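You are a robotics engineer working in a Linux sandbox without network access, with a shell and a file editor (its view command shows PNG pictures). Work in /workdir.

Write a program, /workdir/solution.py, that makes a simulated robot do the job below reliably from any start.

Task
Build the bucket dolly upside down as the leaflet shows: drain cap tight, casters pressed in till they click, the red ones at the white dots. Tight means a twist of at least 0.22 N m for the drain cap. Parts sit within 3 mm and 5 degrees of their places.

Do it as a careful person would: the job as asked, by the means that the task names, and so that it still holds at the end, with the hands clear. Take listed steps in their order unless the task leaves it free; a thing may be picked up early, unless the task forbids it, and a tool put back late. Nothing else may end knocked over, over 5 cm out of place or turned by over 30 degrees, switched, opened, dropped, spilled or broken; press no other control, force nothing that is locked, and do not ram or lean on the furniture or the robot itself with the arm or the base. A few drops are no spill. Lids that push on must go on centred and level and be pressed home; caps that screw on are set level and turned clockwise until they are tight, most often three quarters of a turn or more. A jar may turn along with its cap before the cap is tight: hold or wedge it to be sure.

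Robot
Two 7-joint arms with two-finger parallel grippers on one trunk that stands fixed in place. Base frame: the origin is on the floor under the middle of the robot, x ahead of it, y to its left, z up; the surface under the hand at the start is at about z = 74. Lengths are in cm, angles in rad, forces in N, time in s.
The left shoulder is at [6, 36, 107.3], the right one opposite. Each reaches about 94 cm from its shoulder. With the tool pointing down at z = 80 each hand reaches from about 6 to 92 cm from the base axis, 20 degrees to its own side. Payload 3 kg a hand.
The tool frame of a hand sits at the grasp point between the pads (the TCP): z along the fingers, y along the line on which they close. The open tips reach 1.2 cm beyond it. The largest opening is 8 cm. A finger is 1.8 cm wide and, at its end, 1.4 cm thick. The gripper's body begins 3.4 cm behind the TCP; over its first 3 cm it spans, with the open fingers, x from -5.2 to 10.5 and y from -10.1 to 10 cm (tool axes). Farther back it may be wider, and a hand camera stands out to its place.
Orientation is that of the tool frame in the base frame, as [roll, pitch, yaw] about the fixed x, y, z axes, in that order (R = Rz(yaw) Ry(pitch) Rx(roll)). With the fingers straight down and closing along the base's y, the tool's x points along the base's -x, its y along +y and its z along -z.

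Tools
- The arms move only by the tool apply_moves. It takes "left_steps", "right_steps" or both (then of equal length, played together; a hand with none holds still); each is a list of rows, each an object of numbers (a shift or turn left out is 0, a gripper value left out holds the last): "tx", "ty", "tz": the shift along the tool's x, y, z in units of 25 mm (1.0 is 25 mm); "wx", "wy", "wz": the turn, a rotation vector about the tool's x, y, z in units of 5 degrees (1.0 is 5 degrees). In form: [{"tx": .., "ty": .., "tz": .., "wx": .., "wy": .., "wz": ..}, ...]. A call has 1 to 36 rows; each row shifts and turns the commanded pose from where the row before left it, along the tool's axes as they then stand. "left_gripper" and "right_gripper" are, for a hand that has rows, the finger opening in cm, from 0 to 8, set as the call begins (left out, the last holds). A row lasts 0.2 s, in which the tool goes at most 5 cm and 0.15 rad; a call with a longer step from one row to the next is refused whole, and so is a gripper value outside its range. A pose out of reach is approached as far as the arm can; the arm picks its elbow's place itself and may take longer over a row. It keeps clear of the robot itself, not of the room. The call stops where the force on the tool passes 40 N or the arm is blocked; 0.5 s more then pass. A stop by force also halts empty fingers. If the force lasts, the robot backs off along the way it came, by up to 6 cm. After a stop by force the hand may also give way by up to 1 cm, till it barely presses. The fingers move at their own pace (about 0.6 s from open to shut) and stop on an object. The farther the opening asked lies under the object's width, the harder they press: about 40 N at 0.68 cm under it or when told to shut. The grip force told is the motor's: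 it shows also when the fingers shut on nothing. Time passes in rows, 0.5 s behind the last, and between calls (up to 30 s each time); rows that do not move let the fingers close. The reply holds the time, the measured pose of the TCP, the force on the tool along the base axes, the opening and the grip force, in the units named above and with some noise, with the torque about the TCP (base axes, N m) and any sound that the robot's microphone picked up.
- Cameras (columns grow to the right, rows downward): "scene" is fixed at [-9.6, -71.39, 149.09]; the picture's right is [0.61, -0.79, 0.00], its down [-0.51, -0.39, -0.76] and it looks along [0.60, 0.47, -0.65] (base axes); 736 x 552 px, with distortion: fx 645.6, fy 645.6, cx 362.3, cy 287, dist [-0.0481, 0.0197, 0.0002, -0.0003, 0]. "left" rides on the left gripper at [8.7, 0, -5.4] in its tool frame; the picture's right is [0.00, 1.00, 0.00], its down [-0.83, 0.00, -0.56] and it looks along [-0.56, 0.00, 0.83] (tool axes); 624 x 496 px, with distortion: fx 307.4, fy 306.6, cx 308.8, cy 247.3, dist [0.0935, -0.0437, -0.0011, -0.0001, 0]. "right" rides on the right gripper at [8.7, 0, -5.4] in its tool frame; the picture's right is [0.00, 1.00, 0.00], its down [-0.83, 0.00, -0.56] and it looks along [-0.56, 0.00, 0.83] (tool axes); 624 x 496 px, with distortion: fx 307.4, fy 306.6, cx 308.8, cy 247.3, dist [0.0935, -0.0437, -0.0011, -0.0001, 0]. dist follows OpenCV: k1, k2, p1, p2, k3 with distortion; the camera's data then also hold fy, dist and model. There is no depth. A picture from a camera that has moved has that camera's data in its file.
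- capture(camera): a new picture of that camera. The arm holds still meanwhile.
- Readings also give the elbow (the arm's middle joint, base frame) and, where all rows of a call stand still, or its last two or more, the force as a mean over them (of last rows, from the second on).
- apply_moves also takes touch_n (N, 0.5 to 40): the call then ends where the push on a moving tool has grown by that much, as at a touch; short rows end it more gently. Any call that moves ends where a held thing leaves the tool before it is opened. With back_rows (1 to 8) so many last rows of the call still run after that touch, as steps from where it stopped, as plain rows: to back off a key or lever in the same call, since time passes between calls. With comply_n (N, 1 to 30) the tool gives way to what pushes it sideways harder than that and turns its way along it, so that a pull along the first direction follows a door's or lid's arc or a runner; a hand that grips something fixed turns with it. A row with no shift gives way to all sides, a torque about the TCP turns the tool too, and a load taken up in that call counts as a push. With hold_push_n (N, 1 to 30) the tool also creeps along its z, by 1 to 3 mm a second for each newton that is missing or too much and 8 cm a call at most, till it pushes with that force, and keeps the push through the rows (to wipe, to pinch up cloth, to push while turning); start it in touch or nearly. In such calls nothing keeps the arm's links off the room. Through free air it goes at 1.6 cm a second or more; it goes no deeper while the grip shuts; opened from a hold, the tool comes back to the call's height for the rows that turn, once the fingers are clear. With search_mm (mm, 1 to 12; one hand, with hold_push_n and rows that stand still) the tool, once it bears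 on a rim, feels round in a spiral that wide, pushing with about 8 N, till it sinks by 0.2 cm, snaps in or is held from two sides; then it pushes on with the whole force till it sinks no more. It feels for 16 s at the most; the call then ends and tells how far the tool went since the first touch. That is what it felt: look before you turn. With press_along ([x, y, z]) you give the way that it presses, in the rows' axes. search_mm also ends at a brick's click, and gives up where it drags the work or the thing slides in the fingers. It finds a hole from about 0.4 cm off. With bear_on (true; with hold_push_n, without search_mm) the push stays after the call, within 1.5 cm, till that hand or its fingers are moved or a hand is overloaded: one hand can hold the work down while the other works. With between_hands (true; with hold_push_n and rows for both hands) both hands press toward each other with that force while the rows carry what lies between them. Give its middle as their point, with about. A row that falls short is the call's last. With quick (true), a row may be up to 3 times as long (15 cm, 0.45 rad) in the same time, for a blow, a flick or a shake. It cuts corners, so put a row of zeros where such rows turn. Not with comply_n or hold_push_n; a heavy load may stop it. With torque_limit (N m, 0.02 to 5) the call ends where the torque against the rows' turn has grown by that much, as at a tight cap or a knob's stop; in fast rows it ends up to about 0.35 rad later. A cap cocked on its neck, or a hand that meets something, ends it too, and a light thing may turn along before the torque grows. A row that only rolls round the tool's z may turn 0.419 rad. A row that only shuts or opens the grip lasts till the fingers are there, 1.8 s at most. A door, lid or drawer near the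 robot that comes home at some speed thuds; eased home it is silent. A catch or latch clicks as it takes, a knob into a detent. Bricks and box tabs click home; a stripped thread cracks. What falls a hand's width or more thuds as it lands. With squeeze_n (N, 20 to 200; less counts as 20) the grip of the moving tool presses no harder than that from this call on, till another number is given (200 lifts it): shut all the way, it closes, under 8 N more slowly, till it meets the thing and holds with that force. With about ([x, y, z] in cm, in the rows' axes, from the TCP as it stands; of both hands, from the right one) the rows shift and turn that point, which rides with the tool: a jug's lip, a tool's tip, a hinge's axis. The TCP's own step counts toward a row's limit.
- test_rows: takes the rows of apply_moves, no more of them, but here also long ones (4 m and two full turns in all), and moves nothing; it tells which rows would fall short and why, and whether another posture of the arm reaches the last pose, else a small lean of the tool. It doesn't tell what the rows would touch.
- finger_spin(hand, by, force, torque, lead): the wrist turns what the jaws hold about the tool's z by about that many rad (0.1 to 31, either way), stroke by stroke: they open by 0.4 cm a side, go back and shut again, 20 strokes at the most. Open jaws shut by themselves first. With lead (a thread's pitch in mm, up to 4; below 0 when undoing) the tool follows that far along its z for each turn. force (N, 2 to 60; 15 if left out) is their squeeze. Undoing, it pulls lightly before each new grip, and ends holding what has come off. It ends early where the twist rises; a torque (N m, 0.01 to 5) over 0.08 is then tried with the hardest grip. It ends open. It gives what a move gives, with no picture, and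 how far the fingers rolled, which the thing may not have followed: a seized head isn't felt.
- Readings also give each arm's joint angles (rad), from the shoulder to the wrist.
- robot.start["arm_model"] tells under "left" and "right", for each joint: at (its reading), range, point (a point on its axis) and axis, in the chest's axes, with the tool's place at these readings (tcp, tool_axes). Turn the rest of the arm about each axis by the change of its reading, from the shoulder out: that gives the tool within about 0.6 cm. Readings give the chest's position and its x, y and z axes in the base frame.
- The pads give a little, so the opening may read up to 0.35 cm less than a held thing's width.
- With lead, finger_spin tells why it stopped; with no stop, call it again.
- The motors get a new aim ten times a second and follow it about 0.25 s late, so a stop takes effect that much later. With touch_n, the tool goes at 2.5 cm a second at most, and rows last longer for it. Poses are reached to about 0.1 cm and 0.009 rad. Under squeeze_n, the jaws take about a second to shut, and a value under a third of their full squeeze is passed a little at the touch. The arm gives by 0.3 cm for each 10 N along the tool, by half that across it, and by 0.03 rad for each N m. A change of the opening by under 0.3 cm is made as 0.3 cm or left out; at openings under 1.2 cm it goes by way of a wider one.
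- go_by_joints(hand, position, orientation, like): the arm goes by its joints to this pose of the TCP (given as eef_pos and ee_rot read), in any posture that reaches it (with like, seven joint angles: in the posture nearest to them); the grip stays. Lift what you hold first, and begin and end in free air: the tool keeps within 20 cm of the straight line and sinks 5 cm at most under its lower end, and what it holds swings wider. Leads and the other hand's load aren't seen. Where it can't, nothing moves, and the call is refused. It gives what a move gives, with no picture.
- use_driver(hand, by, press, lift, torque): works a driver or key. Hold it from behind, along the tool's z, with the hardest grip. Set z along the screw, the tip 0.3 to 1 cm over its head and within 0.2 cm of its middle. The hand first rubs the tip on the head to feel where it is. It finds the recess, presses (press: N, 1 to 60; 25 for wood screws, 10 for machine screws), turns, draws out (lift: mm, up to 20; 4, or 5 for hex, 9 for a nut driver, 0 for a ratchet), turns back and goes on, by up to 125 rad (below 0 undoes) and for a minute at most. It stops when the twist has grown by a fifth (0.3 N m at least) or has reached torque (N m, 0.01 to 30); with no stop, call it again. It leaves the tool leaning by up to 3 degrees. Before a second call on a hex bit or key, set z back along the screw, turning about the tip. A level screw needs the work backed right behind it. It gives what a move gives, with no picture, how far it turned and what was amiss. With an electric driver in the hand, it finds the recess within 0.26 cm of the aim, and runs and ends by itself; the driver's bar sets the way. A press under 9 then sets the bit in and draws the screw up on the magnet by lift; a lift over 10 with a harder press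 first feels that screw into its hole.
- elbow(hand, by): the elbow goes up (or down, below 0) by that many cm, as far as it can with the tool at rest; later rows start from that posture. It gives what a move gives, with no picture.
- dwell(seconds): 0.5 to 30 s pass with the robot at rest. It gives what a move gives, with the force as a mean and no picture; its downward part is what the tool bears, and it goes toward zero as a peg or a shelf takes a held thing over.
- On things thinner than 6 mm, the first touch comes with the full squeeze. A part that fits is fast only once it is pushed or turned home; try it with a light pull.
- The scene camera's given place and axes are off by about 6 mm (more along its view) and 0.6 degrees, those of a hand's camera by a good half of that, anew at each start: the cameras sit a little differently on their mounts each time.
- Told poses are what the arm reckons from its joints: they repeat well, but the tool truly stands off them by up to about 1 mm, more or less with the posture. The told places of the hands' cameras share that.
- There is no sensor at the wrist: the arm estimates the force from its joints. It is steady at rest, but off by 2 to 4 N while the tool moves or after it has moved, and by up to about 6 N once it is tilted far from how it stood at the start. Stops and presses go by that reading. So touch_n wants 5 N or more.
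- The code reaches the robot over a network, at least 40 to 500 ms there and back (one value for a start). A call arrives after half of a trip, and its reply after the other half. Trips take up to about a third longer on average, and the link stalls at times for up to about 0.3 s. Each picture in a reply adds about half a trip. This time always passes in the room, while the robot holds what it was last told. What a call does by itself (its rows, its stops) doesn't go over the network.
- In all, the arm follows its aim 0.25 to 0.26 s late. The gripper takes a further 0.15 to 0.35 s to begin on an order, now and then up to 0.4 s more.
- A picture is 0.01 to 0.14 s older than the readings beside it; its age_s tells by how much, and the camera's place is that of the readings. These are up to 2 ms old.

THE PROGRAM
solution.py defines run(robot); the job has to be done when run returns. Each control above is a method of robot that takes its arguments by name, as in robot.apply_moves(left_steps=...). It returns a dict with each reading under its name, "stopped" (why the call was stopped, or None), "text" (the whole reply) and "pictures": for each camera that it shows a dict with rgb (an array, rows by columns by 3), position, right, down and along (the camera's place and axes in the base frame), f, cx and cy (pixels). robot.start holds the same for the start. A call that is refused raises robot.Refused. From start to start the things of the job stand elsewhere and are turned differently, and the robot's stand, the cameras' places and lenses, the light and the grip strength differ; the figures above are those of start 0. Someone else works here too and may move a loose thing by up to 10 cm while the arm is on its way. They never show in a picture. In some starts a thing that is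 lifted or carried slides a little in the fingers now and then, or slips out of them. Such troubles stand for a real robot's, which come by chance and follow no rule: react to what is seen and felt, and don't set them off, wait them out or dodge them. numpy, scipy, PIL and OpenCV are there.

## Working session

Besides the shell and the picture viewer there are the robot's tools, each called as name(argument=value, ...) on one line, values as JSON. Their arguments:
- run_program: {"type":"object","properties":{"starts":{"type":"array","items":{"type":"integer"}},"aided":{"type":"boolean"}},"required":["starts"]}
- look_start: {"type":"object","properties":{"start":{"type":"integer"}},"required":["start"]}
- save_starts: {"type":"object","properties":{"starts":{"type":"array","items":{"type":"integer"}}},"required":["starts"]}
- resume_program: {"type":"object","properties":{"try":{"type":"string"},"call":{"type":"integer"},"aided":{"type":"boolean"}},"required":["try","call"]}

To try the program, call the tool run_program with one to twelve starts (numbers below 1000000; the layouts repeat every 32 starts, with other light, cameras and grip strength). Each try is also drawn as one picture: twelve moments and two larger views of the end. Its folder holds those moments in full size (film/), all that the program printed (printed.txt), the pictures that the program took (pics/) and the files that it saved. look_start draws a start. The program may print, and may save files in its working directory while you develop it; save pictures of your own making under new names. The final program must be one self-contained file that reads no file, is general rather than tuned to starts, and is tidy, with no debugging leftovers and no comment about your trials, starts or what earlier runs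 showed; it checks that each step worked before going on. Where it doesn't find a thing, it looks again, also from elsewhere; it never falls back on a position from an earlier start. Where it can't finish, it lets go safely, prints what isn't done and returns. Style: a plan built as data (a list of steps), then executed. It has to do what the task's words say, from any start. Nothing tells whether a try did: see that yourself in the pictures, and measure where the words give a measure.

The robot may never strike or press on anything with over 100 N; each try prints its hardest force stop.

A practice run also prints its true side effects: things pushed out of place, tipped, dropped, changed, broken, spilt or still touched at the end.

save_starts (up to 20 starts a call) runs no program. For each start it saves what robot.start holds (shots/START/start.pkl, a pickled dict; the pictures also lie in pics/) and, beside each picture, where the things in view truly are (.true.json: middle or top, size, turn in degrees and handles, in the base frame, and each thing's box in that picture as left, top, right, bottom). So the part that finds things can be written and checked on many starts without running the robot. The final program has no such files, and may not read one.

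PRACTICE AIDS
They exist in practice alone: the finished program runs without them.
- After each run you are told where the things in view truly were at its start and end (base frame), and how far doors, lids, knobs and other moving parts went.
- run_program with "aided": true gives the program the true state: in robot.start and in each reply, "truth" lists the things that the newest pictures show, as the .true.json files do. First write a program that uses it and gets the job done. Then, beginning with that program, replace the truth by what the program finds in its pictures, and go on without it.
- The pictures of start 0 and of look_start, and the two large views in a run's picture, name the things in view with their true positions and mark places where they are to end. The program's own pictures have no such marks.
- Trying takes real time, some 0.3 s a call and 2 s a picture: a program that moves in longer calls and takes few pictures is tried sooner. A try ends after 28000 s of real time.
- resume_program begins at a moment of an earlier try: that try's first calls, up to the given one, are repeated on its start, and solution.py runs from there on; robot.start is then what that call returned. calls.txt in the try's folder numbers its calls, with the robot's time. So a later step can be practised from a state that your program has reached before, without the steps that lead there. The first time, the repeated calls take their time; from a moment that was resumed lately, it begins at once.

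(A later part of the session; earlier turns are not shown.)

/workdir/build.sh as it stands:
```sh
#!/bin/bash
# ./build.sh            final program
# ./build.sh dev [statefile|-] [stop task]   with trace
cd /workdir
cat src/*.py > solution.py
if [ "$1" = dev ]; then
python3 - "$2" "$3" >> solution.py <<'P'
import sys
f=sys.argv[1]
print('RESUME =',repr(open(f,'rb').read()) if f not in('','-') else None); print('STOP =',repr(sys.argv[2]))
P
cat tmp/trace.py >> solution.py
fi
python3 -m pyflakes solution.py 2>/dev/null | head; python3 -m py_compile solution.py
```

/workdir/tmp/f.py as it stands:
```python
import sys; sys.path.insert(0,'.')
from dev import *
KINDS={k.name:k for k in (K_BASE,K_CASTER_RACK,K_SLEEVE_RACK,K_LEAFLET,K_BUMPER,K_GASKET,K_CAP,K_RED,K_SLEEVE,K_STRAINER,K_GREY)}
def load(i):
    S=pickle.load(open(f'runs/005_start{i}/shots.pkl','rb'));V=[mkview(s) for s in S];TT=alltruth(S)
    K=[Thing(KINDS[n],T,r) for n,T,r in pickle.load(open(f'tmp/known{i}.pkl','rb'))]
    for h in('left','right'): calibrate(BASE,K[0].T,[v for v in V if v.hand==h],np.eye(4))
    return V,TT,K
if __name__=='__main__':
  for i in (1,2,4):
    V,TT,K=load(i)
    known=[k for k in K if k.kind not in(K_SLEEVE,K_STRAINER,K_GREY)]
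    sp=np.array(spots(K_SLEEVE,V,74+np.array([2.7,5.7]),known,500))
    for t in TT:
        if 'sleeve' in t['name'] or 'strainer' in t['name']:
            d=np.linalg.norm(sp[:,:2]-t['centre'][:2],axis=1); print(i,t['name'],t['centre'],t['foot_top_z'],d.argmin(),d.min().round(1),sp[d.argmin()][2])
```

```bash
cd /workdir; cat src/e_robot.py src/g_cell.py
```

```text
# ------------------------------------------------------------------ the arms

class Mishap(Exception):
    """Something did not go as planned."""


class Impasse(Mishap):
    """A mishap that another try would not mend."""


class Arm:
    """One arm with its gripper and camera."""

    def __init__(self, cell, side):
        self.cell, self.side = cell, side
        self.sign = 1 if side == "left" else -1
        self.shoulder = np.array([6, 36 * self.sign, 107.3])
        self.correction, self.offset = pose(), pose()  # how the camera and the fingers stand off their told places
        self.neutral = None
        self.failures = []  # tool poses at which something went wrong, with the cost of trying them again
        self.load = None  # the thing in the hand
        self.taken = self.inside = None  # its pose in the tool's frame, as it was taken and as it is now

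    def read(self, name):
        return self.cell.readings[f"{self.side}_{name}"]

    @property
    def told(self):
        return pose(self.read("eef_pos"), Rotation.from_euler("xyz", self.read("ee_rot")).as_matrix())

    @property
    def tool(self):
        return self.told @ self.offset

    @property
    def wound(self):
        """Whether the upper arm has drifted round, toward the ends of its joints."""
        _, pitch, twist = self.read("joint angles")[:3]
        return abs(twist) > 1.5 and abs(pitch) > 0.45

    @property
    def opening(self):
        return float(self.read("gripper_width"))

    @property
    def force(self):
        return np.array(self.read("ft_force"), float)

    @property
    def torque(self):
        """What holds against a clockwise turn about the vertical."""
        return float(self.read("moment")[2])

    @property
    def held(self):
        """The pose of the load."""
        return self.tool @ self.inside

    def posture(self, T):
        """With the elbow up: the shoulder's distance from the wrist, the wrist's bend, the tool's roll
        and the room to the other arm's column."""
        along, reach = T[..., :3, 2], T[..., :3, 3] - self.shoulder
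        forearm = unit(reach * (1, 1, 0))
        for _ in range(4):
            out = unit(forearm - np.sum(forearm * along, -1, keepdims=True) * along)
            wrist = reach - 20.7 * along - 8.8 * out
            stretch = np.linalg.norm(wrist, axis=-1)
            corner = np.arccos(np.clip((stretch ** 2 + 39.27 ** 2 - 32.66 ** 2) / (2 * stretch * 39.27), -1, 1))
            slope = (np.arcsin(wrist[..., 2] / stretch) - corner - 0.211)[..., None]
            forearm = unit(wrist * (1, 1, 0)) * np.cos(slope) + np.sin(slope) * Z
        bend = np.arccos(np.sum(forearm * along, -1)) * np.sign(np.sum(out * unit(reach * (1, 1, 0)), -1) + 2 * out[..., 2] + 0.5)
        roll = self.sign * np.arctan2(-np.sum(out * T[..., :3, 1], -1), -np.sum(out * T[..., :3, 0], -1))
        column = self.shoulder * (0, -2, 0)
        room = np.min([np.linalg.norm((point - column)[..., :2], axis=-1) for point in (wrist, reach - 20.7 * along)], 0)
        return stretch, bend, np.where(roll > 2.356, roll - 2 * np.pi, roll), room

    def strain(self, tools):
        """A cost for each tool pose that grows toward the ends of the arm's reach."""
        stretch, bend, roll, room = self.posture(tools)
        slack = np.min([(71.7 - stretch) / 3, (stretch - 23.5) / 4, (bend - 0.25) / 0.3, (2.9 - bend) / 0.3,
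                        (roll + 3.5) / 0.4, (1.93 - roll) / 0.4, (room - 25) / 5], 0)
        return np.where(slack > 0, 3 * (1 - slack).clip(0) ** 3 + 0.002 * stretch + 0.01 * np.abs(roll), np.inf)

    def charges(self, tools):
        """A cost for each tool pose that is over or near one at which something went wrong."""
        costs = np.zeros(len(tools))
        for failed, charge in self.failures:
            costs[(np.linalg.norm((tools - failed)[:, :3, 3] * (1, 1, 0.4), axis=1) < 2.5)
                  & (np.linalg.norm((tools - failed)[:, :3, :3], axis=(1, 2)) < 0.5)] += charge
        return costs

    def sweep(self, start, goal, step=4.5):
        """Poses on a straight way from one to another, rolling the way round that the wrist allows."""
        leans = [turn_vector(aligning(-Z, T[:3, 2])) for T in (start, goal)]
        yaws = [turn_vector(turn(-lean) @ T[:3, :3] @ DOWN)[2] for lean, T in zip(leans, (start, goal))]
        rolled = self.sign * (self.posture(goal)[2] - self.posture(start)[2])
        spin = yaws[1] - yaws[0]
        spin -= 2 * np.pi * np.round((spin - rolled) / (2 * np.pi))
        shift = goal[:3, 3] - start[:3, 3]
        count = int(max(1, np.ceil(np.linalg.norm(shift) / step), np.ceil((abs(spin) + np.linalg.norm(leans[1] - leans[0])) / 0.135)))
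        return [pose(start[:3, 3] + f * shift, turn(leans[0] + f * (leans[1] - leans[0])) @ turn((yaws[0] + f * spin) * Z) @ DOWN)
                for f in np.arange(1, count + 1) / count]

    def rows(self, path, step):
        """The rows that lead in straight lines through the poses of a path."""
        rows, here = [], self.told
        for goal in np.array(path) @ inverse(self.offset):
            shift, spin = goal[:3, 3] - here[:3, 3], turn_vector(here[:3, :3].T @ goal[:3, :3])
            count = int(max(1, np.ceil(np.linalg.norm(shift) / step), np.ceil(np.linalg.norm(spin) / min(0.14, 0.1 * step))))
            for i in range(count):
                local = (here[:3, :3] @ turn(spin * i / count)).T @ shift / count
                values = np.r_[local / 2.5, np.degrees(spin / count) / 5]
                rows.append(dict(zip(("tx", "ty", "tz", "wx", "wy", "wz"), map(float, values))))
            here = goal
        return rows

    def play(self, rows, opening=None, **options):
        """Plays rows; tells why they were stopped, if they were."""
        if opening is not None:
            options[f"{self.side}_gripper"] = float(np.clip(opening, 0, 8))
        for i in range(0, len(rows), 36):
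            if self.cell.call("apply_moves", **{f"{self.side}_steps": rows[i:i + 36]}, **options)["stopped"]:
                break
        return self.cell.readings["stopped"]

    def move(self, *path, step=4.5, **options):
        return self.play(self.rows(path, step), **options)

    def miss(self, goal):
        return float(np.linalg.norm(self.tool[:3, 3] - goal[:3, 3]))

    def settle(self, goal, within=0.06):
        """Creeps up on a pose close by."""
        for _ in range(4):
            off = (goal - self.tool)[:3, 3]
            if np.linalg.norm(off * (1, 1, 0.4)) < within:
                break
            self.move(shifted(goal, -0.35 * off), step=1.0)

    def grip(self, opening, squeeze=200):
        self.play([{}], opening, squeeze_n=squeeze)

    def look(self):
        picture = self.cell.call("capture", camera=self.side)["pictures"][self.side]
        view = View(picture, self.side, self.tool, self.opening, self.correction, self.cell.table, self.neutral)
        self.neutral = view.neutral
        return view


# ------------------------------------------------------------------ the work place

TABLE = 74.0
STOCK = {K_BUMPER: 5, K_GASKET: 1, K_CAP: 1, K_RED: 2, K_SLEEVE: 5, K_STRAINER: 1, K_GREY: 3}  # the plainest first
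SIGHT = pose(CAMERA, turn(-CAMERA_LEAN * Y) @ turn(np.pi / 2 * Z))  # the camera in the tool's frame
STATIONS = {"left": ((42, 45), (66, 42), (66, 12), (42, 15)), "right": ((42, -20), (66, -20), (66, -52), (42, -52))}
SURVEY_HEIGHT = 37
PARKED, ALOFT = np.array([56, 60, 110]), np.array([55, 32, 114])
PLAIN_JOINTS = [0, 0.25, 0, 1.75, 0, 1.15, 0]
FAR = 12  # a way across that is longer than this is gone well over the table
ELBOW_ROOM = 52  # the table reaches well beyond this to each side of the base
CONFIRMED = 0.36  # the least rating of a thing seen from close by


def despun(kind, T, before):
    """A pose of a round thing, turned about its axis to lie nearest to an earlier one."""
    return pose(T[:3, 3], aligning(before[:3, 2], T[:3, 2]) @ before[:3, :3]) if kind in ROUND else T


def displacement(kind, a, b):
    return float(np.linalg.norm(apply(a, kind.model.points) - apply(b, kind.model.points), axis=1).max())


def plumbed(tool):
    """A tool pose without its lean, if that is so much that the camera would see little of the table."""
    return tool if tool[2, 2] < -0.92 else pose(tool[:3, 3], aligning(tool[:3, 2], -Z) @ tool[:3, :3])


def surroundings(point, reach):
    return [(max(low, middle - reach), min(high, middle + reach)) for middle, (low, high) in zip(point, AREA)]


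class Cell:
    """The robot, what it knows of the table, and how it gets about and looks."""

    def __init__(self, robot):
        self.robot, self.readings, self.table = robot, robot.start, TABLE
        self.arms = [Arm(self, "left"), Arm(self, "right")]
        self.things, self.base = [], None
        self.lost = []  # things as they were last seen
        self.surveys = self.clicks = 0
        self.span = None  # the spans of x and y that are known to be table

    def call(self, name, **arguments):
        try:
            self.readings = {**self.readings, **getattr(self.robot, name)(**arguments)}
        except self.robot.Refused as refusal:
            raise Mishap(f"{name} was refused: {refusal}")
        self.clicks += any(sound in self.readings["text"].partition("heard")[2] for sound in ("snap", "click"))
        return self.readings

    @property
    def loose(self):
        return [thing for thing in self.things if thing.kind in STOCK and not thing.home]

    def others(self, thing):
        return [other for other in self.things if other is not thing]

    def missing(self, kind):
        there = self.things + [arm.load for arm in self.arms if arm.load]
        return STOCK.get(kind, 1) - sum(thing.kind is kind for thing in there)

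    def note_span(self):
        front = min(thing.points[:, 0].min() for thing in self.things if thing.kind in FLOORS)
        across = np.r_[[thing.middle[1] for thing in self.things], self.base.middle[1] + np.array([-ELBOW_ROOM, ELBOW_ROOM])]
        self.span = (max(front + 1.5, 42), 85), (across.min(), across.max())

    def free_spots(self, relief, away, apart):
        """Well spread places on the bare table, the handiest on each side."""
        spots = lattice(self.span, 2.5, self.table).reshape(-1, 3)
        disc = np.vstack([around(24) * radius for radius in (0, 1.5, 3, 4)])
        bare = relief.lifts(np.array([pose(spot) for spot in spots]), disc)[:, 3] < 0.01
        kept = []
        for spot in sorted(spots[bare & (np.linalg.norm(spots - away, axis=1) > apart)], key=lambda s: abs(s[1]) + 0.3 * s[0]):
            if sum(other[1] * spot[1] > 0 for other in kept) < 5 and all(np.linalg.norm(spot - other) > 9 for other in kept):
                kept.append(spot)
        return kept

    # -------------------------------------------------------------- getting about

    def clearance(self, arm, tools, opening, floor=0.0):
        """How far these tool poses have to rise for the hand and its load to be well clear, and over a floor."""
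        relief = Relief(self.things, self.table)
        parts = [BODY, LINKS, TIPS] + ([apply(arm.inside, arm.load.kind.model.points)] if arm.load else [])
        lifts = np.max([relief.lifts(tools, points, opening)[:, 3] for points in parts], 0) + 1.2
        lowest = (tools[:, 2, :3] @ np.vstack([points[:, :3] for points in parts]).T).min(1) + tools[:, 2, 3]
        return np.maximum(lifts, self.table + floor - lowest)

    def travel(self, arm, goal, opening=None):
        """Goes up, across and down to a pose, no higher than is needed; the other arm makes way."""
        for other in self.arms:
            if other is not arm:
                self.park(other)
        self.go(arm, goal, opening)

    def park(self, arm):
        goal = pose(PARKED * (1, arm.sign, 1), DOWN)
        if arm.miss(goal) > 3:
            self.go(arm, goal)

    def unwind(self, arm):
        """Brings an arm back into its plain posture, high over its own side of the table."""
        aloft = ALOFT * (1, arm.sign, 1)
        arm.move(raised(arm.tool, max(0, self.table + 18 - arm.tool[2, 3])))
        inward = (aloft - arm.tool[:3, 3]) * (1, 1, 0)
        arm.move(shifted(arm.tool, unit(inward) * min(20, np.linalg.norm(inward)) + (aloft[2] - arm.tool[2, 3]) * Z))
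        self.call("go_by_joints", hand=arm.side, position=aloft.tolist(), orientation=[np.pi, 0, np.pi], like=PLAIN_JOINTS)

    def go(self, arm, goal, opening=None):
        for attempt in range(3):
            if attempt == 2 or arm.wound and (attempt or np.linalg.norm((goal - arm.tool)[:2, 3]) > FAR):
                self.unwind(arm)
            start = arm.tool
            way = np.array([start] + arm.sweep(start, goal, 2.0))
            far = np.linalg.norm((goal - start)[:2, 3]) > FAR
            level = (way[:, 2, 3] + self.clearance(arm, way, max(arm.opening, opening or 0), 7.0 * far)).max()
            first, last = (raised(T, max(0, level - T[2, 3])) for T in (start, goal))
            rise, descent = [first, first] if level > start[2, 3] else [], [last, goal] if level > goal[2, 3] else []
            stopped = arm.move(*rise, *arm.sweep(first, last), *descent, goal, opening=opening)
            if stopped:
                raise Mishap(f"the {arm.side} hand was stopped on its way: {stopped}")
            there = arm.miss(goal) < 0.8 and np.linalg.norm(arm.tool[:3, :3] - goal[:3, :3]) < 0.08
            if there and not (far and arm.wound and attempt == 0):
                return
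        arm.failures.append((goal, np.inf))
        raise Mishap(f"the {arm.side} hand does not reach {goal[:3, 3].round()}")

    # -------------------------------------------------------------- looking

    def outlooks(self, arm, tools, points, subject, opening):
        """Tool poses raised clear of everything, and how well the camera would show the points from each."""
        tools = raised(tools, self.clearance(arm, tools, opening).clip(0))
        cameras = tools @ SIGHT
        eyes = np.repeat(cameras[:, None, :3, 3], len(points), 1)
        p = (points - eyes) @ cameras[:, :3, :3]
        shown = (np.abs(p[..., 0]) < 0.9 * p[..., 2]) & (np.abs(p[..., 1]) < 0.7 * p[..., 2])
        in_hand = [(finger_model(opening, 0.3), pose())] + ([(arm.load.kind.model, arm.inside)] if arm.load else [])
        for model, T in in_hand:
            shown &= ~model.hides(apply(inverse(T) @ SIGHT, p.reshape(-1, 3)), apply(inverse(T), CAMERA)).reshape(shown.shape)
        for model, T in screens(self.others(subject), points.mean(0)):
            flat = apply(inverse(T), np.tile(points, (len(tools), 1)))
            shown &= ~model.hides(flat, apply(inverse(T), eyes.reshape(-1, 3))).reshape(shown.shape)
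        sights = eyes[:, 0] - points.mean(0)
        merits = (shown.mean(1) + 0.05) ** 2 * unit(sights)[:, 2].clip(0, 0.8) * 16 / np.linalg.norm(sights, axis=1).clip(16)
        merits *= unit(p.mean(1))[:, 2].clip(0, 0.95)
        return tools, merits / (1 + arm.strain(tools) + arm.charges(tools))

    def peer(self, arm, tool, points, subject=None, opening=None, count=1):
        """Views of some points from close over a tool pose, with the hand turned as it is there."""
        fingers = arm.opening if opening is None else opening
        offsets = np.array([side + height * Z for side in np.vstack([0 * Z, 4 * around(8), 8 * around(8)]) for height in (6, 10)])
        tools, merits = self.outlooks(arm, np.array([shifted(tool, offset) for offset in offsets]), points, subject, fingers)
        merits, views = merits * (1 - 0.012 * np.linalg.norm(offsets[:, :2], axis=1)), []
        for _ in range(count):
            chosen = tools[merits.argmax()]
            self.travel(arm, chosen, opening)
            views.append(arm.look())
            merits = merits * (0.1 + np.linalg.norm((tools - chosen)[:, :3, 3] @ tool[:3, :2] * (0.3, 1), axis=1).clip(0, 10))
        return views

    def circle(self, point, distance, count, subject=None, arms=None, size=2.0):
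        """Views of a place from several sides, with the arm that has the best of them."""
        turns = np.concatenate([spins(12) @ turn(lean * Y) @ DOWN for lean in (0.25, 0, -0.3)])
        tools = np.array([pose(point - R @ apply(SIGHT, distance * Z), R) for R in turns])
        points, choices = point + np.vstack([0 * Z, size * around(8)]), []
        for arm in arms or [arm for arm in self.arms if arm.load] or self.arms:
            raised_tools, merits = self.outlooks(arm, tools, points, subject, arm.opening if arm.load else 8)
            picks, worth = [], 0
            for _ in range(count):
                picks.append(raised_tools[merits.argmax()])
                worth += merits.max()
                merits = merits * np.linalg.norm(turns[:, :2, 1] - picks[-1][:2, 1], axis=1).clip(0, 1.5)
            choices.append((worth * (1.15 if arm.miss(pose(point)) < 35 else 1), arm, picks))
        _, arm, picks = max(choices, key=lambda choice: choice[0])
        picks.sort(key=lambda T: arm.posture(T)[2])
        if abs(arm.posture(picks[0])[2] - arm.posture(arm.tool)[2]) > abs(arm.posture(picks[-1])[2] - arm.posture(arm.tool)[2]):
            picks.reverse()
        return self.views_from(arm, picks)

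    def views_from(self, arm, tools):
        """A view from each tool pose, or from as near to it as the arm reaches."""
        views = []
        for tool in tools:
            tries = np.array([shifted(tool, back * unit((arm.shoulder - tool[:3, 3]) * (1, 1, 0))) for back in range(0, 16, 3)])
            for reached in tries[arm.strain(tries) < 2.5][:1]:
                self.travel(arm, reached, None if arm.load else 8)
                views.append(arm.look())
        return views

    def survey(self):
        """Views of the whole table, from other places each time."""
        shift, yaw = (((0, 0), 0), ((4, 7), 0.6), ((4, -7), -0.6))[self.surveys % 3]
        self.surveys += 1
        R = turn(yaw * Z) @ turn(0.25 * Y) @ DOWN
        return [view for arm in self.arms for view in self.views_from(arm, [
            pose(np.r_[np.add(station, shift), self.table + SURVEY_HEIGHT] - R @ CAMERA, R) for station in STATIONS[arm.side]])]

    # -------------------------------------------------------------- keeping track of things

    def find_floor(self, kind, views):
        """The base or a rack, wherever it is; None if these views do not show it."""
        known = [thing for thing in self.things if thing.kind is not kind and not thing.berth]
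        others, found = [thing.solid for thing in known], []
        for spot in colour_spots(kind, views, [self.table + kind.anchor[2]], [t for t in known if t.kind in FLOORS], 1 + 2 * (kind is not K_BASE)):
            T = search(kind, spot, views, [self.table], kind.usual, others).T
            if kind is K_BASE:
                poses = [min((T @ pose(R=R) for R in spins(5)), key=lambda T: greenness(apply(T, DOTS), views))]
            else:
                poses = [T @ pose(shift * X, R) for shift in (-5, 0, 5) for R in spins(2)]
            poses = [fit(kind.model, raised(T, self.table - T[2, 3]), views, SEATED, (5, 3, 2), others) for T in poses]
            found += [rated(kind, T, views, others, 4 * (kind is K_BASE)) for T in poses]
        return max((thing for thing in found if thing.rating > DOUBTFUL), key=lambda thing: thing.rating, default=None)

    def find_leaflet(self, views):
        """The leaflet behind the base; as its panels repeat, the best fit is also tried shifted by whole panels."""
        area = ((self.base.T[0, 3] + 22, self.base.T[0, 3] + 46), (-30, 30))
        views = [view for view in views if abs(view.eye[1]) < 50]
        poses = shape_spots(K_LEAFLET, views, K_LEAFLET.usual, lambda p: np.full(len(p), self.table), 5, area, 1.3)
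        for _ in range(3):
            fits = [rated(K_LEAFLET, fit(LEAFLET, T, views, SEATED, (8, 5, 3, 2)), views) for T in poses]
            found = max(fits, key=lambda thing: thing.rating, default=Thing(K_LEAFLET, pose(), 0))
            poses = [found.T @ pose(shift * Y) for shift in (0, 0.9, -0.9, 10.2, -10.2, 20.4, -20.4)]
        return found if found.rating > DOUBTFUL else None

    def refit(self, floor, views):
        """Follows the base or a rack, which may have been pushed along, with all that is set into it."""
        others = [thing.solid for thing in self.things if thing is not floor and thing.kind is not K_LEAFLET]
        others = [(model, T) for model, T in others if np.linalg.norm((T - floor.T)[:2, 3]) < 28]
        others += [(arm.load.kind.model, arm.held) for arm in self.arms if arm.load]
        T = raised(floor.T, self.table - floor.T[2, 3])
        found = rated(floor.kind, fit(floor.kind.model, T, views, SEATED, (10, 6, 4, 3, 2, 1.5), others), views, others)
        if found.rating < SURE:
            found = refine(floor.kind, T, views, (0.8, 0.8, 0.01, 1e-4, 1e-4, 0.1), others)
        if found.rating < CONFIRMED:
            found = self.find_floor(floor.kind, self.circle(floor.middle, 36, 4, floor, size=12))
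        if not found:
            raise Mishap(f"the {floor.kind.name} is not to be seen")
        floor.T = found.T
        for thing in self.things:
            if thing.berth:
                thing.T = thing.berth.T

    def locate(self, thing, views):
        """Follows a loose thing in close views; tells whether it is still about where it was."""
        kind, others = thing.kind, screens(self.others(thing), thing.middle)
        level = thing.berth and kind not in RINGS or kind not in CASTERS and thing.T[2, 2] > 0.99
        spread = (0.4, 0.4, 0.1, 1e-4, 1e-4, 0.2) if level else (0.35, 0.35, 0.25, 0.08, 0.08, 0.12)
        found = refine(kind, thing.T, views, spread, others)
        if not thing.berth:
            found = rested(found, views, self.others(thing), self.table)
        if found.rating < CONFIRMED:
            self.lose(thing)
            return False
        thing.T, thing.rating = despun(kind, found.T, thing.T), found.rating
        if thing.berth:
            thing.berth = Berth(inverse(self.base.T) @ thing.T, self.base)
        return True

    def lose(self, thing):
        self.things = self.others(thing)
        self.lost.append(thing)

    def examine(self, thing):
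        """A doubtful find as it turns out from close by, or None."""
        kind = thing.kind
        self.things.append(thing)
        try:
            views = self.circle(thing.middle, 20, 3, thing)
        finally:
            self.things.remove(thing)
        spot = apply(thing.T, kind.anchor)
        fits = [rested(refine(kind, thing.T, views, NEARBY, screens(self.things, spot)), views, self.things, self.table),
                *fits_at(kind, spot, views, self.things, self.table, kind.upset),
                *(fit_in_hole(kind, hole, views, self.things) for hole in holes(kind, self.things)
                  if np.linalg.norm(hole[:2, 3] - spot[:2]) < 3)]
        found = max(fits, key=lambda found: found.rating)
        return found if found.rating > CONFIRMED and not any(found.clashes(other) for other in self.things) else None

    def take_stock(self, kind, views, upset, area=AREA):
        """Adds the things of a kind that these views show and that are still missing."""
        if self.missing(kind):
            for thing in find_all(kind, views, self.things, self.table, self.missing(kind) + 2, upset, area):
                if self.missing(kind) and not any(thing.clashes(other) for other in self.things):
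                    thing = thing if thing.rating > SURE and kind not in CASTERS else self.examine(thing)
                    self.things += [thing] if thing else []

    def seek(self):
        """Looks for missing things: around where they were last seen, then all over the table."""
        while self.lost:
            thing = self.lost.pop()
            if self.missing(thing.kind):
                place = thing.middle * (1, 1, 0) + self.table * Z
                self.take_stock(thing.kind, self.circle(place, 32, 3, size=8), True, surroundings(place, 17))
        for _ in range(2):
            if any(self.missing(kind) for kind in STOCK):
                views = self.survey()
                for kind in STOCK:
                    self.take_stock(kind, views, False)
                    self.take_stock(kind, views, True)


def greenness(points, views):
    return np.mean(np.concatenate([sample(view.stuff("green"), view.pixels(points[view.shows(points)])) for view in views] + [[1]]))
```

```bash
cd /workdir; cat tmp/ih5.py; cat tmp/trace.py; sed -n 1,258p src/c_vision.py | grep -n "def \|^class "
```

```text
import sys; sys.path.insert(0,'/workdir/tmp')
from ih4 import *
from types import SimpleNamespace as NS
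class A:
    held=property(lambda s:s.tool@s.inside)
N=0
for i,(run,n,k,tr) in enumerate(cases()):
    if i%2!=int(sys.argv[1]): continue
    v=LV(run,n);t=v.load;ins=looks(run)[n]['load'][1];ax=v.tool[:3,:3];a=A();a.tool,a.inside,a.load=v.tool,ins,t
    if abs(ins[1,1])<0.9: continue
    first=looks(run)[[m for m in looks(run) if m<n][-1]]['load'] is None
    m=n
    for q in sorted(looks(run),reverse=True):
        if q<n:
            if looks(run)[q]['load'] is None: break
            m=q
    a.taken=looks(run)[m]['load'][1]
    regard_load(NS(things=v.things),a,[v],m!=n and run[:3]>'02z' and n-m>3 and v.tool[2,3]>88);N+=1
    tip=(a.held-t.T)[:3,3]@ax;fm=apply(a.held,t.kind.model.middle)
    if np.linalg.norm(tip)>0.33 or tr and np.linalg.norm(fm-tr['centre'])>0.35: print(run[:3],run[9:],n,k[:3],'first' if first else '     ',f"x{ins[0,0]:+.0f}",'tip',tip,*(('prior',(t.middle-tr['centre'])@ax,'fit',(fm-tr['centre'])@ax) if tr else ()))
print(N)


# ---- development trace
import pickle, time, traceback, json
np.set_printoptions(precision=2, suppress=True, linewidth=220)
_log = open('log.txt', 'w'); _S = dict(n=0, cell=None, depth=0, looks=[], truth=[], t0=time.time())
def L(*a): print(f"{_S['n']:4d}", ' ' * _S['depth'], *a, file=_log, flush=True)
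def fmt(T): return f"{T[:3,3].round(2).tolist()} up{T[:3,2].round(2).tolist()} yaw{np.degrees(np.arctan2(T[1,0],T[0,0])):.1f}"
NAMES={'bumper':'rubber bumper','sleeve':'caster sleeve','strainer':'drain strainer','gasket':'drain gasket','drain cap':'drain cap','grey caster':'plain caster','red caster':'braked caster','base':'base'}
def terr(kind, T):
    c = apply(T, kind.model.middle)
    tr = [t for t in _S['truth'] if NAMES.get(kind.name, '?') in t['name']]
    if not tr: return ''
    t = min(tr, key=lambda t: np.linalg.norm(c - t['centre']))
    if kind in CASTERS: P = apply(T, kind.model.points); c = (P.min(0) + P.max(0)) / 2; c = apply(T, kind.model.middle)
    return f"TRUTH d{(c - t['centre']).round(2).tolist()} tilt{t['tilt']} yaw{t['yaw']}" if np.linalg.norm(c - t['centre']) < 12 else ''
_call = Cell.call
def call(self, name, **k):
    _S['cell'] = self; _S['n'] += 1
    if _S['n'] > _S.get('n0', 0) + 1000: raise SystemError('too many calls')
    r = _call(self, name, **k)
    if name == 'capture':
        _S['truth'] = r.get('truth') or []
        return r
    h = 'left' if 'left_steps' in k or k.get('hand') == 'left' else 'right'
    txt = ';'.join(l for l in r['text'].split('\n') if not l.startswith(('left_', 'right_', 'chest', 'time', 'stops so', 'left joints', 'right joints')))
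    opts = {a: (round(b, 2) if isinstance(b, float) else b) for a, b in k.items() if not a.endswith('steps') and a != 'press_along'}
    L(f". {h[0]}{len(k.get(h+'_steps', []))}", opts or '', f"p{r[h+'_eef_pos']} F{r[h+'_ft_force']} Mz{r[h+'_moment'][2]} w{r[h+'_gripper_width']} t{r['time']}", f"q{np.round(r[h+'_joint angles'],1).tolist()}".replace(' ','') if len(k.get(h+'_steps', [])) > 2 and 'touch_n' not in k else '', txt.replace('the force on the tool changed by as much as was asked','TOUCH').split('; the commanded')[0][:200], ' '.join(l for l in r['text'].split('\n') if 'heard' in l))
    return r
Cell.call = call
_look = Arm.look
def look(self):
    v = _look(self)
    _S['looks'].append(dict(n=_S['n'], hand=self.side, tool=self.tool, opening=self.opening, correction=self.correction, neutral=self.neutral, truth=_S['truth'],
        load=(self.load.kind.name, self.inside) if self.load else None, things=[(t.kind.name, t.T, t.home) for t in self.cell.things]))
    pickle.dump(_S['looks'], open('looks.pkl', 'wb'))
    v.n = _S['n']; L('look', self.side, self.tool[:3, 3].round(1))
    return v
Arm.look = look
def wrap(owner, name, before=None, after=None):
    f = getattr(owner, name) if owner else globals()[name]
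    def g(*a, **k):
        if before: L(f"{name}:", before(*a, **k))
        _S['depth'] += 1
        try: r = f(*a, **k)
        except Mishap as m:
            if not getattr(m, 'told', 0): L('MISHAP', m); m.told = 1
            raise
        finally: _S['depth'] -= 1
        if after: L(f"{name} =", after(r, *a, **k))
        return r
    setattr(owner, name, g) if owner else globals().__setitem__(name, g)
    return f, g
th = lambda t: f"{t.kind.name} r{t.rating:.2f} {fmt(t.T)} {terr(t.kind, t.T)}" if t else None
lean = lambda T: int(np.degrees(np.arccos(-T[2, 2].clip(-1, 1))))
mv = lambda m: f"{m.thing.kind.name} at {m.thing.middle.round(1)} {m.arm.side} cost {m.cost:.1f} w{m.width:.2f}/{m.wide:.2f} lean {lean(m.thing.T @ m.grasp)},{lean(m.berth.T @ m.goal)} -> {m.berth.host.kind.name if m.berth.host else 'table'} {m.berth.T[:3,3].round(1)}"
wrap(None, 'refine', after=lambda r, kind, T, *a, **k: f'base {r.rating:.2f} {r.T[:2,3]}' if kind is K_BASE else th(r) + f" moved {(r.T - T)[:3,3].round(2)} {np.degrees(turn_vector(r.T[:3,:3] @ T[:3,:3].T)).round(1)}")
wrap(None, 'find_all', after=lambda r, kind, *a, **k: f"{kind.name} " + ' '.join(f"{t.middle.round(0)}r{t.rating:.2f}" for t in r))
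wrap(None, 'calibrate', after=lambda r, m, T, views, *a: f"{fmt(r[0])} C{r[1][:3,3].round(2)} {np.degrees(turn_vector(r[1][:3,:3])).round(2)} {np.array([support(m, r[0], [v]) for v in views])}")
wrap(Cell, 'find_floor', after=lambda r, *a: th(r)); wrap(Cell, 'find_leaflet', after=lambda r, *a: th(r))
def _b(c, floor, views): _S['T'] = floor.T; return floor.kind.name
wrap(Cell, 'refit', after=lambda r, c, floor, views: f"{fmt(floor.T)} s{support(floor.kind.model, floor.T, views, [t.solid for t in c.things if t.berth] + [(a.load.kind.model, a.held) for a in c.arms if a.load]):.2f}")
wrap(Cell, 'locate', after=lambda r, c, t, v: f"{r} {th(t)}")
wrap(Cell, 'examine', before=lambda c, t: th(t), after=lambda r, *a: th(r))
wrap(Cell, 'seek', before=lambda c: [(k.name, c.missing(k)) for k in STOCK if c.missing(k)])
wrap(None, 'sighted', before=lambda c, m: mv(m), after=lambda r, *a: r)
for _n in ('take', 'enter', 'set_down', 'draw_out', 'swivel'): wrap(None, _n, before=lambda *a: '')
wrap(None, 'tamp', before=lambda *a: '', after=lambda r, *a: r); wrap(None, 'put_away', before=lambda *a: '')
def _b(c, arm, views, *a): _S['in'] = arm.inside; return 'PRIOR ' + terr(arm.load.kind, arm.held)[6:]
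wrap(None, 'regard_load', before=_b, after=lambda r, c, arm, v, *a: f"in tool: d{(apply(arm.inside, arm.load.kind.model.middle) - apply(_S['in'], arm.load.kind.model.middle)).round(2)} {np.degrees(turn_vector(arm.inside[:3,:3] @ _S['in'][:3,:3].T)).round(1)}")
wrap(None, 'finger_offset', after=lambda r, *a: r[:3, 3].round(3)); wrap(Cell, 'unwind', before=lambda c, a: a.side)
wrap(None, 'aim', after=lambda r, c, m, *a: fmt(r) + ' HELD ' + terr(m.arm.load.kind, m.arm.held)[6:] * bool(m.berth.host))
wrap(None, 'in_hole', after=lambda r, *a: r); wrap(None, 'clings', after=lambda r, *a: r); wrap(None, 'seated', after=lambda r, *a: r)
_fit = fit
def fit(model, T, views, *a, **k):
    import sys
    r = _fit(model, T, views, *a, **k); who = sys._getframe(1).f_code.co_name
    if who in ('seated', 'regard_load'):
        kind = [q for q in STOCK if q.model is model][0]; o = a[2] if len(a) > 2 else ()
        L('snug', f"r{rated(kind, r, views, o).rating:.2f} moved {(r - T)[:3,3].round(2)} yaw {np.degrees(turn_vector(r[:3,:3] @ T[:3,:3].T))[2]:.1f}", terr(kind, r), 'PRIOR', terr(kind, T)[6:28])
    return r
wrap(None, 'run_down', after=lambda r, *a: r); wrap(None, 'tighten', after=lambda r, *a: r)
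def _step(c, s):
    pickle.dump(dict(n=_S['n'], task=s.task, things=[(t.kind.name, t.T, t.rating, t.berth.local if t.berth else None, t.home) for t in c.things], arms=[(a.correction, a.neutral, a.offset) for a in c.arms], span=c.span), open(f"state{_S['n']:04d}.pkl", 'wb'))
    return f"===== {s.task}  real {time.time() - _S['t0']:.0f}s cpu {time.process_time():.0f}s"
wrap(None, 'carry_out', before=_step)
wrap(None, 'lay_out', before=lambda c: '=====')
_run = run
def run(robot):
    try:
        if RESUME:
            st = pickle.loads(RESUME); _S['n'] = _S['n0'] = st['n']
            kinds = {k.name: k for k in FLOORS + (K_LEAFLET,) + tuple(STOCK)}
            def bearings(cell):
                cell.things = [Thing(kinds[n], T, r, b, home) for n, T, r, b, home in st['things']]
                cell.base = cell.things[0]
                for t in cell.things: t.berth = None if t.berth is None else Berth(t.berth, cell.base)
                for a, s in zip(cell.arms, st['arms']): a.correction, a.neutral, a.offset = (*s, pose())[:3]
                cell.note_span()
            globals()['get_bearings'] = lambda c: bearings(c) or True; globals()['lay_out'] = lambda c: True
            _persist = persist; skip = [s.task for s in PLAN[:[s.task for s in PLAN].index(st['task'])]]
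            globals()['persist'] = lambda c, n, f, *a: True if a and a[0].task in skip else _persist(c, n, f, *a)
        if STOP:
            _co = carry_out
            def co(c, s):
                if s.task.startswith(STOP): raise SystemError('stop')
                return _co(c, s)
            globals()['carry_out'] = co
        _run(robot)
    except Exception:
        L(traceback.format_exc()); print(traceback.format_exc()[-200:])
    try:
        c = _S['cell']; tr = c.call('capture', camera='left').get('truth') or []
        L('FINAL', ' '.join(f"{t['name'].split()[-1][:3]}{t['centre'][2]}" + (f"/{t['yaw']:.0f}" if t['name'].endswith('caster') else '') for t in tr if any(v in t['name'] for v in NAMES.values())), f"baseyaw {np.degrees(np.arctan2(c.base.T[1,0], c.base.T[0,0])):.1f}")
    except Exception as e: L('FINAL?', e)
    L(f"end real {time.time() - _S['t0']:.0f}s cpu {time.process_time():.0f}s rss {__import__('resource').getrusage(0).ru_maxrss // 1000}")
22:class View:
25:    def __init__(self, picture, hand, tool, opening, correction, table, neutral=None):
49:    def table_tone(self, image, table, otherwise):
58:    def stuff(self, name):
67:    def correct(self, correction):
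71:    def local(self, points):
74:    def pixels(self, points):
78:    def scale(self, point):
82:    def rays(self, pixels):
86:    def at_height(self, pixels, height):
90:    def cover(self, model, T, grow=0):
98:    def shows(self, points, mask=None):
101:    def grain(self, blur):
114:def packed(image):
119:def unpacked(values):
123:def sample(image, pixels, how=cv2.INTER_LINEAR):
134:def seen_edges(model, T, view, others=()):
150:def edge_offsets(model, T, view, reach, others=()):
170:def robust(offsets, reach):
174:def solve_edges(rows, offsets, weights, reach, stiffness, drift):
183:def stepped(T, step, pivot):
193:def fit(model, T, views, spread=FREE, reaches=(5, 3, 2, 1.5), others=(), axes=np.eye(3)):
209:def support(model, T, views, others=(), blur=0):
222:def doubled(normals):
226:def calibrate(model, poses, views, correction):
250:def finger_offset(views):
```

```bash
cd /workdir; export OMP_NUM_THREADS=1; ./build.sh dev; time timeout 550 python3 tmp/mock.py 0 1 2>&1 | tail -15
```

```text
The dolly is built.
0 388 35.15702843666077
The dolly is built.
1 377 27.743226289749146
real	1m3.459s
user	1m1.091s
sys	0m4.284s
```

run_program(starts=[30,31,10,11,12,13], aided=true)

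```text
start 30: the program ran to its end; ended at 1353 s after 591 calls; force stops 0; side effects: none; picture: runs/032_start30/film.png
truly, at the start (base frame, cm): rubber bumper middle [50.3, -52.6, 74.8], turned -56.0 degrees; caster sleeve middle [46.5, -32.1, 75.5], turned 156.0 degrees; rubber bumper middle [60.0, -58.0, 74.8], turned -71.0 degrees; caster sleeve middle [93.0, -37.3, 75.5], turned -179.0 degrees; rubber bumper middle [62.4, -37.3, 74.8], turned -161.0 degrees; caster sleeve middle [45.6, -24.1, 75.5], turned -3.0 degrees; rubber bumper middle [64.8, -46.5, 74.8], turned -69.0 degrees; caster sleeve middle [83.6, -31.2, 75.5], turned -4.0 degrees; rubber bumper middle [75.7, -51.8, 74.8], turned 59.0 degrees; caster sleeve middle [85.3, -21.7, 75.5], turned 21.0 degrees; drain strainer middle [83.7, -12.7, 75.2], turned 164.0 degrees; drain gasket middle [49.8, -39.6, 74.4], turned 180.0 degrees; plain caster middle [53.5, 40.9, 75.5], turned 83.0 degrees; plain caster middle [66.8, 37.6, 75.5], turned -71.0 degrees; braked caster middle [59.0, 19.9, 78.8], turned -90.0 degrees; braked caster middle [84.4, 22.0, 75.5], turned -1.0 degrees
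truly, at the end (base frame, cm): rubber bumper middle [68.0, -19.1, 78.2], turned -6.0 degrees; rubber bumper middle [51.8, 2.5, 78.2], turned 60.0 degrees; caster sleeve middle [68.0, -19.2, 79.5], turned -118.0 degrees; rubber bumper middle [52.1, -14.2, 78.2], turned -139.0 degrees; rubber bumper middle [77.6, -5.6, 78.2], turned -83.0 degrees; rubber bumper middle [67.7, 7.9, 78.2], turned 105.0 degrees; drain gasket middle [63.5, -5.8, 77.8], turned -162.0 degrees; plain caster middle [68.0, -20.4, 83.1], turned -89.0 degrees; plain caster middle [67.7, 6.6, 83.1], turned -90.0 degrees; braked caster middle [51.9, 0.9, 83.1], turned -89.0 degrees; braked caster middle [52.1, -15.7, 83.1], turned -90.0 degrees; plain caster middle [77.7, -6.8, 83.1], turned -88.0 degrees; drain cap middle [63.4, -5.7, 80.1], turned 160.0 degrees
Mishap: the left hand was stopped on its way: stopped in row 5 (left hand): the held thing left the tool; the commanded pose is now the measured one.
The dolly is built.

start 31: the program ran to its end; ended at 1514 s after 707 calls; force stops 1, the hardest at 40 N; side effects: none; picture: runs/032_start31/film.png
truly, at the start (base frame, cm): rubber bumper middle [38.3, -39.4, 74.8], turned 15.0 degrees; caster sleeve middle [40.2, -12.0, 75.5], turned 71.0 degrees; rubber bumper middle [66.8, -45.2, 74.8], turned 161.0 degrees; caster sleeve middle [85.0, -19.0, 75.5], turned 15.0 degrees; rubber bumper middle [86.8, -27.0, 74.8], turned -137.0 degrees; caster sleeve middle [54.2, -22.8, 75.5], turned 73.0 degrees; rubber bumper middle [58.0, -34.5, 74.8], turned -100.0 degrees; caster sleeve middle [76.0, -31.6, 75.5], turned 133.0 degrees; rubber bumper middle [48.1, -28.1, 74.8], turned -9.0 degrees; caster sleeve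 middle [49.1, -47.5, 75.5], turned -72.0 degrees; drain strainer middle [80.1, 17.5, 75.2], turned 114.0 degrees; drain gasket middle [75.0, -38.2, 74.4], turned -75.0 degrees; plain caster middle [46.5, 36.4, 78.4], turned 40.0 degrees; plain caster middle [59.0, 39.2, 78.8], turned -90.0 degrees; braked caster middle [54.0, 23.4, 75.5], turned 34.0 degrees; braked caster middle [74.7, 38.2, 76.2], turned -109.0 degrees
truly, at the end (base frame, cm): rubber bumper middle [63.1, -9.0, 78.2], turned 18.0 degrees; caster sleeve middle [63.1, -9.0, 79.5], turned -61.0 degrees; rubber bumper middle [46.9, -4.6, 78.2], turned 122.0 degrees; rubber bumper middle [46.1, 12.1, 78.2], turned -51.0 degrees; caster sleeve middle [46.1, 12.1, 79.5], turned -178.0 degrees; rubber bumper middle [61.8, 18.1, 78.2], turned 21.0 degrees; caster sleeve middle [46.9, -4.6, 79.5], turned 5.0 degrees; drain gasket middle [57.8, 4.3, 77.8], turned -43.0 degrees; plain caster middle [61.8, 16.8, 83.1], turned -87.0 degrees; braked caster middle [46.2, 10.5, 83.1], turned -87.0 degrees; braked caster middle [47.0, -6.2, 83.1], turned -87.0 degrees; plain caster middle [63.1, -10.2, 83.1], turned -87.0 degrees; drain cap middle [58.0, 4.3, 80.1], turned 68.0 degrees
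Mishap: the grasp of a strainer failed.
Mishap: the right hand was stopped on its way: stopped in row 18 (right hand): the held thing left the tool; the commanded pose is now the measured one.
Mishap: the right hand was stopped on its way: stopped in row 4 (right hand): the held thing left the tool; the commanded pose is now the measured one.
The dolly is built.

start 10: the program ran to its end; ended at 1194 s after 530 calls; force stops 0; side effects: none; picture: runs/032_start10/film.png
truly, at the start (base frame, cm): rubber bumper middle [56.5, -37.7, 74.8], turned -177.0 degrees; caster sleeve middle [83.7, -32.7, 75.5], turned -66.0 degrees; rubber bumper middle [61.3, -46.3, 74.8], turned 52.0 degrees; caster sleeve middle [88.9, -12.8, 75.5], turned -168.0 degrees; rubber bumper middle [65.0, -38.0, 74.8], turned -90.0 degrees; caster sleeve middle [52.7, -48.3, 75.5], turned 141.0 degrees; rubber bumper middle [58.1, -57.9, 74.8], turned 109.0 degrees; caster sleeve middle [77.8, -59.2, 75.5], turned 162.0 degrees; rubber bumper middle [74.8, -40.1, 74.8], turned 72.0 degrees; caster sleeve middle [70.7, -53.2, 75.5], turned -145.0 degrees; drain strainer middle [92.6, -47.6, 75.2], turned 145.0 degrees; drain gasket middle [89.4, -38.4, 74.4], turned 178.0 degrees; plain caster middle [56.0, 26.7, 78.3], turned -4.0 degrees; plain caster middle [69.0, 29.2, 78.8], turned -90.0 degrees; braked caster middle [64.6, 13.1, 75.5], turned 145.0 degrees; braked caster middle [85.9, 30.3, 75.5], turned -178.0 degrees
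truly, at the end (base frame, cm): rubber bumper middle [72.6, -19.0, 78.2], turned -169.0 degrees; caster sleeve middle [56.9, 3.1, 79.5], turned -24.0 degrees; rubber bumper middle [82.5, -5.5, 78.2], turned -146.0 degrees; caster sleeve middle [56.8, -13.6, 79.5], turned -56.0 degrees; rubber bumper middle [57.0, 3.1, 78.2], turned 15.0 degrees; caster sleeve middle [82.5, -5.5, 79.5], turned 16.0 degrees; rubber bumper middle [56.8, -13.6, 78.2], turned 139.0 degrees; caster sleeve middle [72.9, 8.0, 79.5], turned -152.0 degrees; rubber bumper middle [72.8, 8.1, 78.2], turned -172.0 degrees; caster sleeve middle [73.3, -35.2, 75.5], turned -19.0 degrees; drain gasket middle [68.3, -5.3, 77.8], turned -116.0 degrees; plain caster middle [56.0, 26.7, 78.3], turned -4.0 degrees; plain caster middle [69.0, 29.2, 78.8], turned -90.0 degrees; braked caster middle [85.9, 30.3, 75.5], turned -178.0 degrees; plain caster middle [75.1, 40.7, 75.5], turned -149.0 degrees; drain cap middle [68.4, -5.4, 80.1], turned -41.0 degrees
Mishap: the right hand was stopped on its way: stopped in row 8 (right hand): the held thing left the tool; the commanded pose is now the measured one.
Mishap: there is no way to take a sleeve.
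y", line 536, in fit
    points, offsets, slopes, weights = (np.concatenate(column) for column in zip(
    ^^^^^^^^^^^^^^^^^^^^^^^^^^^^^^^^
ValueError: not enough values to unpack (expected 4, got 0)

start 11: the program ran to its end; ended at 1112 s after 568 calls; force stops 0; side effects: dolly caster4 on the floor; picture: runs/032_start11/film.png
truly, at the start (base frame, cm): rubber bumper middle [49.8, -33.0, 74.8], turned -178.0 degrees; caster sleeve middle [58.7, -30.9, 75.5], turned -153.0 degrees; rubber bumper middle [54.0, -42.2, 74.8], turned 67.0 degrees; caster sleeve middle [85.2, -5.4, 75.5], turned -28.0 degrees; rubber bumper middle [62.2, -53.4, 74.8], turned -95.0 degrees; caster sleeve middle [85.5, -15.5, 75.5], turned 4.0 degrees; rubber bumper middle [87.4, -42.6, 74.8], turned 127.0 degrees; caster sleeve middle [54.5, -20.7, 75.5], turned 18.0 degrees; rubber bumper middle [70.1, -29.6, 74.8], turned 169.0 degrees; caster sleeve middle [83.5, -30.5, 75.5], turned -39.0 degrees; drain strainer middle [65.6, -38.1, 75.2], turned -77.0 degrees; drain gasket middle [66.8, -41.0, 74.4], turned -113.0 degrees; plain caster middle [56.1, 46.0, 75.5], turned -148.0 degrees; plain caster middle [68.5, 34.7, 78.3], turned 147.0 degrees; braked caster middle [59.0, 24.9, 78.8], turned -90.0 degrees; braked caster middle [90.6, 34.0, 75.5], turned 168.0 degrees
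truly, at the end (base frame, cm): rubber bumper middle [51.9, -9.6, 78.2], turned 178.0 degrees; caster sleeve middle [77.4, -0.6, 79.5], turned 101.0 degrees; rubber bumper middle [51.5, 7.1, 78.2], turned 135.0 degrees; caster sleeve middle [67.9, -14.3, 79.5], turned -81.0 degrees; rubber bumper middle [67.2, 12.7, 78.2], turned -120.0 degrees; caster sleeve middle [52.0, -9.6, 79.5], turned 118.0 degrees; rubber bumper middle [68.0, -14.3, 78.2], turned 122.0 degrees; caster sleeve middle [67.3, 12.7, 79.5], turned 54.0 degrees; rubber bumper middle [77.4, -0.6, 78.2], turned 104.0 degrees; caster sleeve middle [51.5, 7.1, 79.5], turned 9.0 degrees; drain gasket middle [63.1, -1.0, 77.8], turned -100.0 degrees; plain caster middle [56.1, 46.0, 75.5], turned -148.0 degrees; plain caster middle [68.5, 34.7, 78.3], turned 147.0 degrees; braked caster middle [51.6, 5.6, 83.1], turned -88.0 degrees; plain caster middle [69.0, 25.2, 78.8], turned -90.0 degrees; drain cap middle [63.2, -0.9, 80.1], turned 131.0 degrees
Mishap: the left hand was stopped on its way: stopped in row 5 (left hand): the held thing left the tool; the commanded pose is now the measured one.
Mishap: no red caster is to be seen.
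Not done: red caster into socket 4; grey caster into socket 1; grey caster into socket 2; grey caster into socket 5

start 12: the program ran to its end; ended at 1347 s after 652 calls; force stops 1, the hardest at 42 N; side effects: none; picture: runs/032_start12/film.png
truly, at the start (base frame, cm): rubber bumper middle [44.1, -28.6, 74.8], turned -95.0 degrees; caster sleeve middle [59.7, -30.2, 75.5], turned -178.0 degrees; rubber bumper middle [46.6, -42.9, 74.8], turned 118.0 degrees; caster sleeve middle [72.1, -45.9, 75.5], turned 113.0 degrees; rubber bumper middle [53.2, -29.2, 74.8], turned 163.0 degrees; caster sleeve middle [66.9, -15.3, 75.5], turned 93.0 degrees; rubber bumper middle [61.6, -47.4, 74.8], turned 77.0 degrees; caster sleeve middle [80.3, -17.2, 75.5], turned -20.0 degrees; rubber bumper middle [82.7, -34.7, 74.8], turned 179.0 degrees; caster sleeve middle [69.0, -30.6, 75.5], turned -169.0 degrees; drain strainer middle [73.8, -25.5, 75.2], turned -109.0 degrees; drain gasket middle [64.1, -35.8, 74.4], turned 92.0 degrees; plain caster middle [44.3, 44.2, 75.5], turned -95.0 degrees; plain caster middle [57.9, 48.4, 75.5], turned 62.0 degrees; braked caster middle [54.0, 29.9, 78.8], turned -90.0 degrees; braked caster middle [66.9, 42.6, 78.8], turned -91.0 degrees
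truly, at the end (base frame, cm): rubber bumper middle [72.6, 4.5, 78.2], turned -67.0 degrees; caster sleeve middle [62.7, -9.0, 79.5], turned -151.0 degrees; rubber bumper middle [62.8, -9.0, 78.2], turned 129.0 degrees; caster sleeve middle [62.7, 18.0, 79.5], turned 172.0 degrees; rubber bumper middle [46.8, -3.9, 78.2], turned -152.0 degrees; caster sleeve middle [46.8, 12.8, 79.5], turned 157.0 degrees; rubber bumper middle [46.8, 12.7, 78.2], turned 43.0 degrees; caster sleeve middle [46.9, -3.9, 79.5], turned -5.0 degrees; rubber bumper middle [62.6, 18.0, 78.2], turned -124.0 degrees; caster sleeve middle [72.5, 4.5, 79.5], turned -147.0 degrees; drain gasket middle [58.3, 4.4, 77.8], turned 39.0 degrees; plain caster middle [62.7, -10.3, 83.1], turned -89.0 degrees; plain caster middle [62.7, 16.7, 83.1], turned -90.0 degrees; braked caster middle [46.9, -5.5, 83.1], turned -90.0 degrees; braked caster middle [46.8, 11.2, 83.1], turned -89.0 degrees; plain caster middle [72.5, 3.3, 83.1], turned -90.0 degrees
Mishap: a grey caster did not click.
The dolly is built.

start 13: the program ran to its end; ended at 1285 s after 629 calls; force stops 0; side effects: none; picture: runs/032_start13/film.png
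truly, at the start (base frame, cm): rubber bumper middle [53.6, -39.7, 74.8], turned -81.0 degrees; caster sleeve middle [70.2, -37.6, 75.5], turned 180.0 degrees; rubber bumper middle [85.7, -55.8, 74.8], turned -52.0 degrees; caster sleeve middle [94.7, -38.7, 75.5], turned -171.0 degrees; rubber bumper middle [61.8, -60.3, 74.8], turned -107.0 degrees; caster sleeve middle [60.6, -51.7, 75.5], turned 102.0 degrees; rubber bumper middle [65.4, -44.1, 74.8], turned -111.0 degrees; caster sleeve middle [58.3, -46.8, 75.5], turned -57.0 degrees; rubber bumper middle [71.0, -56.2, 74.8], turned -41.0 degrees; caster sleeve middle [63.0, -37.1, 75.5], turned -151.0 degrees; drain strainer middle [89.4, -19.2, 75.2], turned -94.0 degrees; drain gasket middle [89.0, -28.5, 74.4], turned -72.0 degrees; plain caster middle [67.1, 40.4, 75.5], turned -120.0 degrees; plain caster middle [69.0, 29.2, 78.8], turned -90.0 degrees; braked caster middle [61.5, 12.4, 75.5], turned 149.0 degrees; braked caster middle [87.4, 28.0, 75.5], turned -135.0 degrees
truly, at the end (base frame, cm): rubber bumper middle [82.9, -5.9, 78.2], turned -156.0 degrees; rubber bumper middle [73.0, -19.4, 78.2], turned -81.0 degrees; caster sleeve middle [73.2, -19.4, 79.5], turned -97.0 degrees; rubber bumper middle [73.1, 7.7, 78.2], turned 46.0 degrees; rubber bumper middle [57.2, 2.4, 78.2], turned -106.0 degrees; rubber bumper middle [57.1, -14.2, 78.2], turned 71.0 degrees; braked caster middle [57.2, 0.9, 83.1], turned -90.0 degrees; braked caster middle [57.2, -15.8, 83.1], turned -90.0 degrees; plain caster middle [73.1, -20.7, 83.1], turned -90.0 degrees
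Mishap: there is no way to take a sleeve.
Mishap: there is no way to take a sleeve.
The dolly is built.
```

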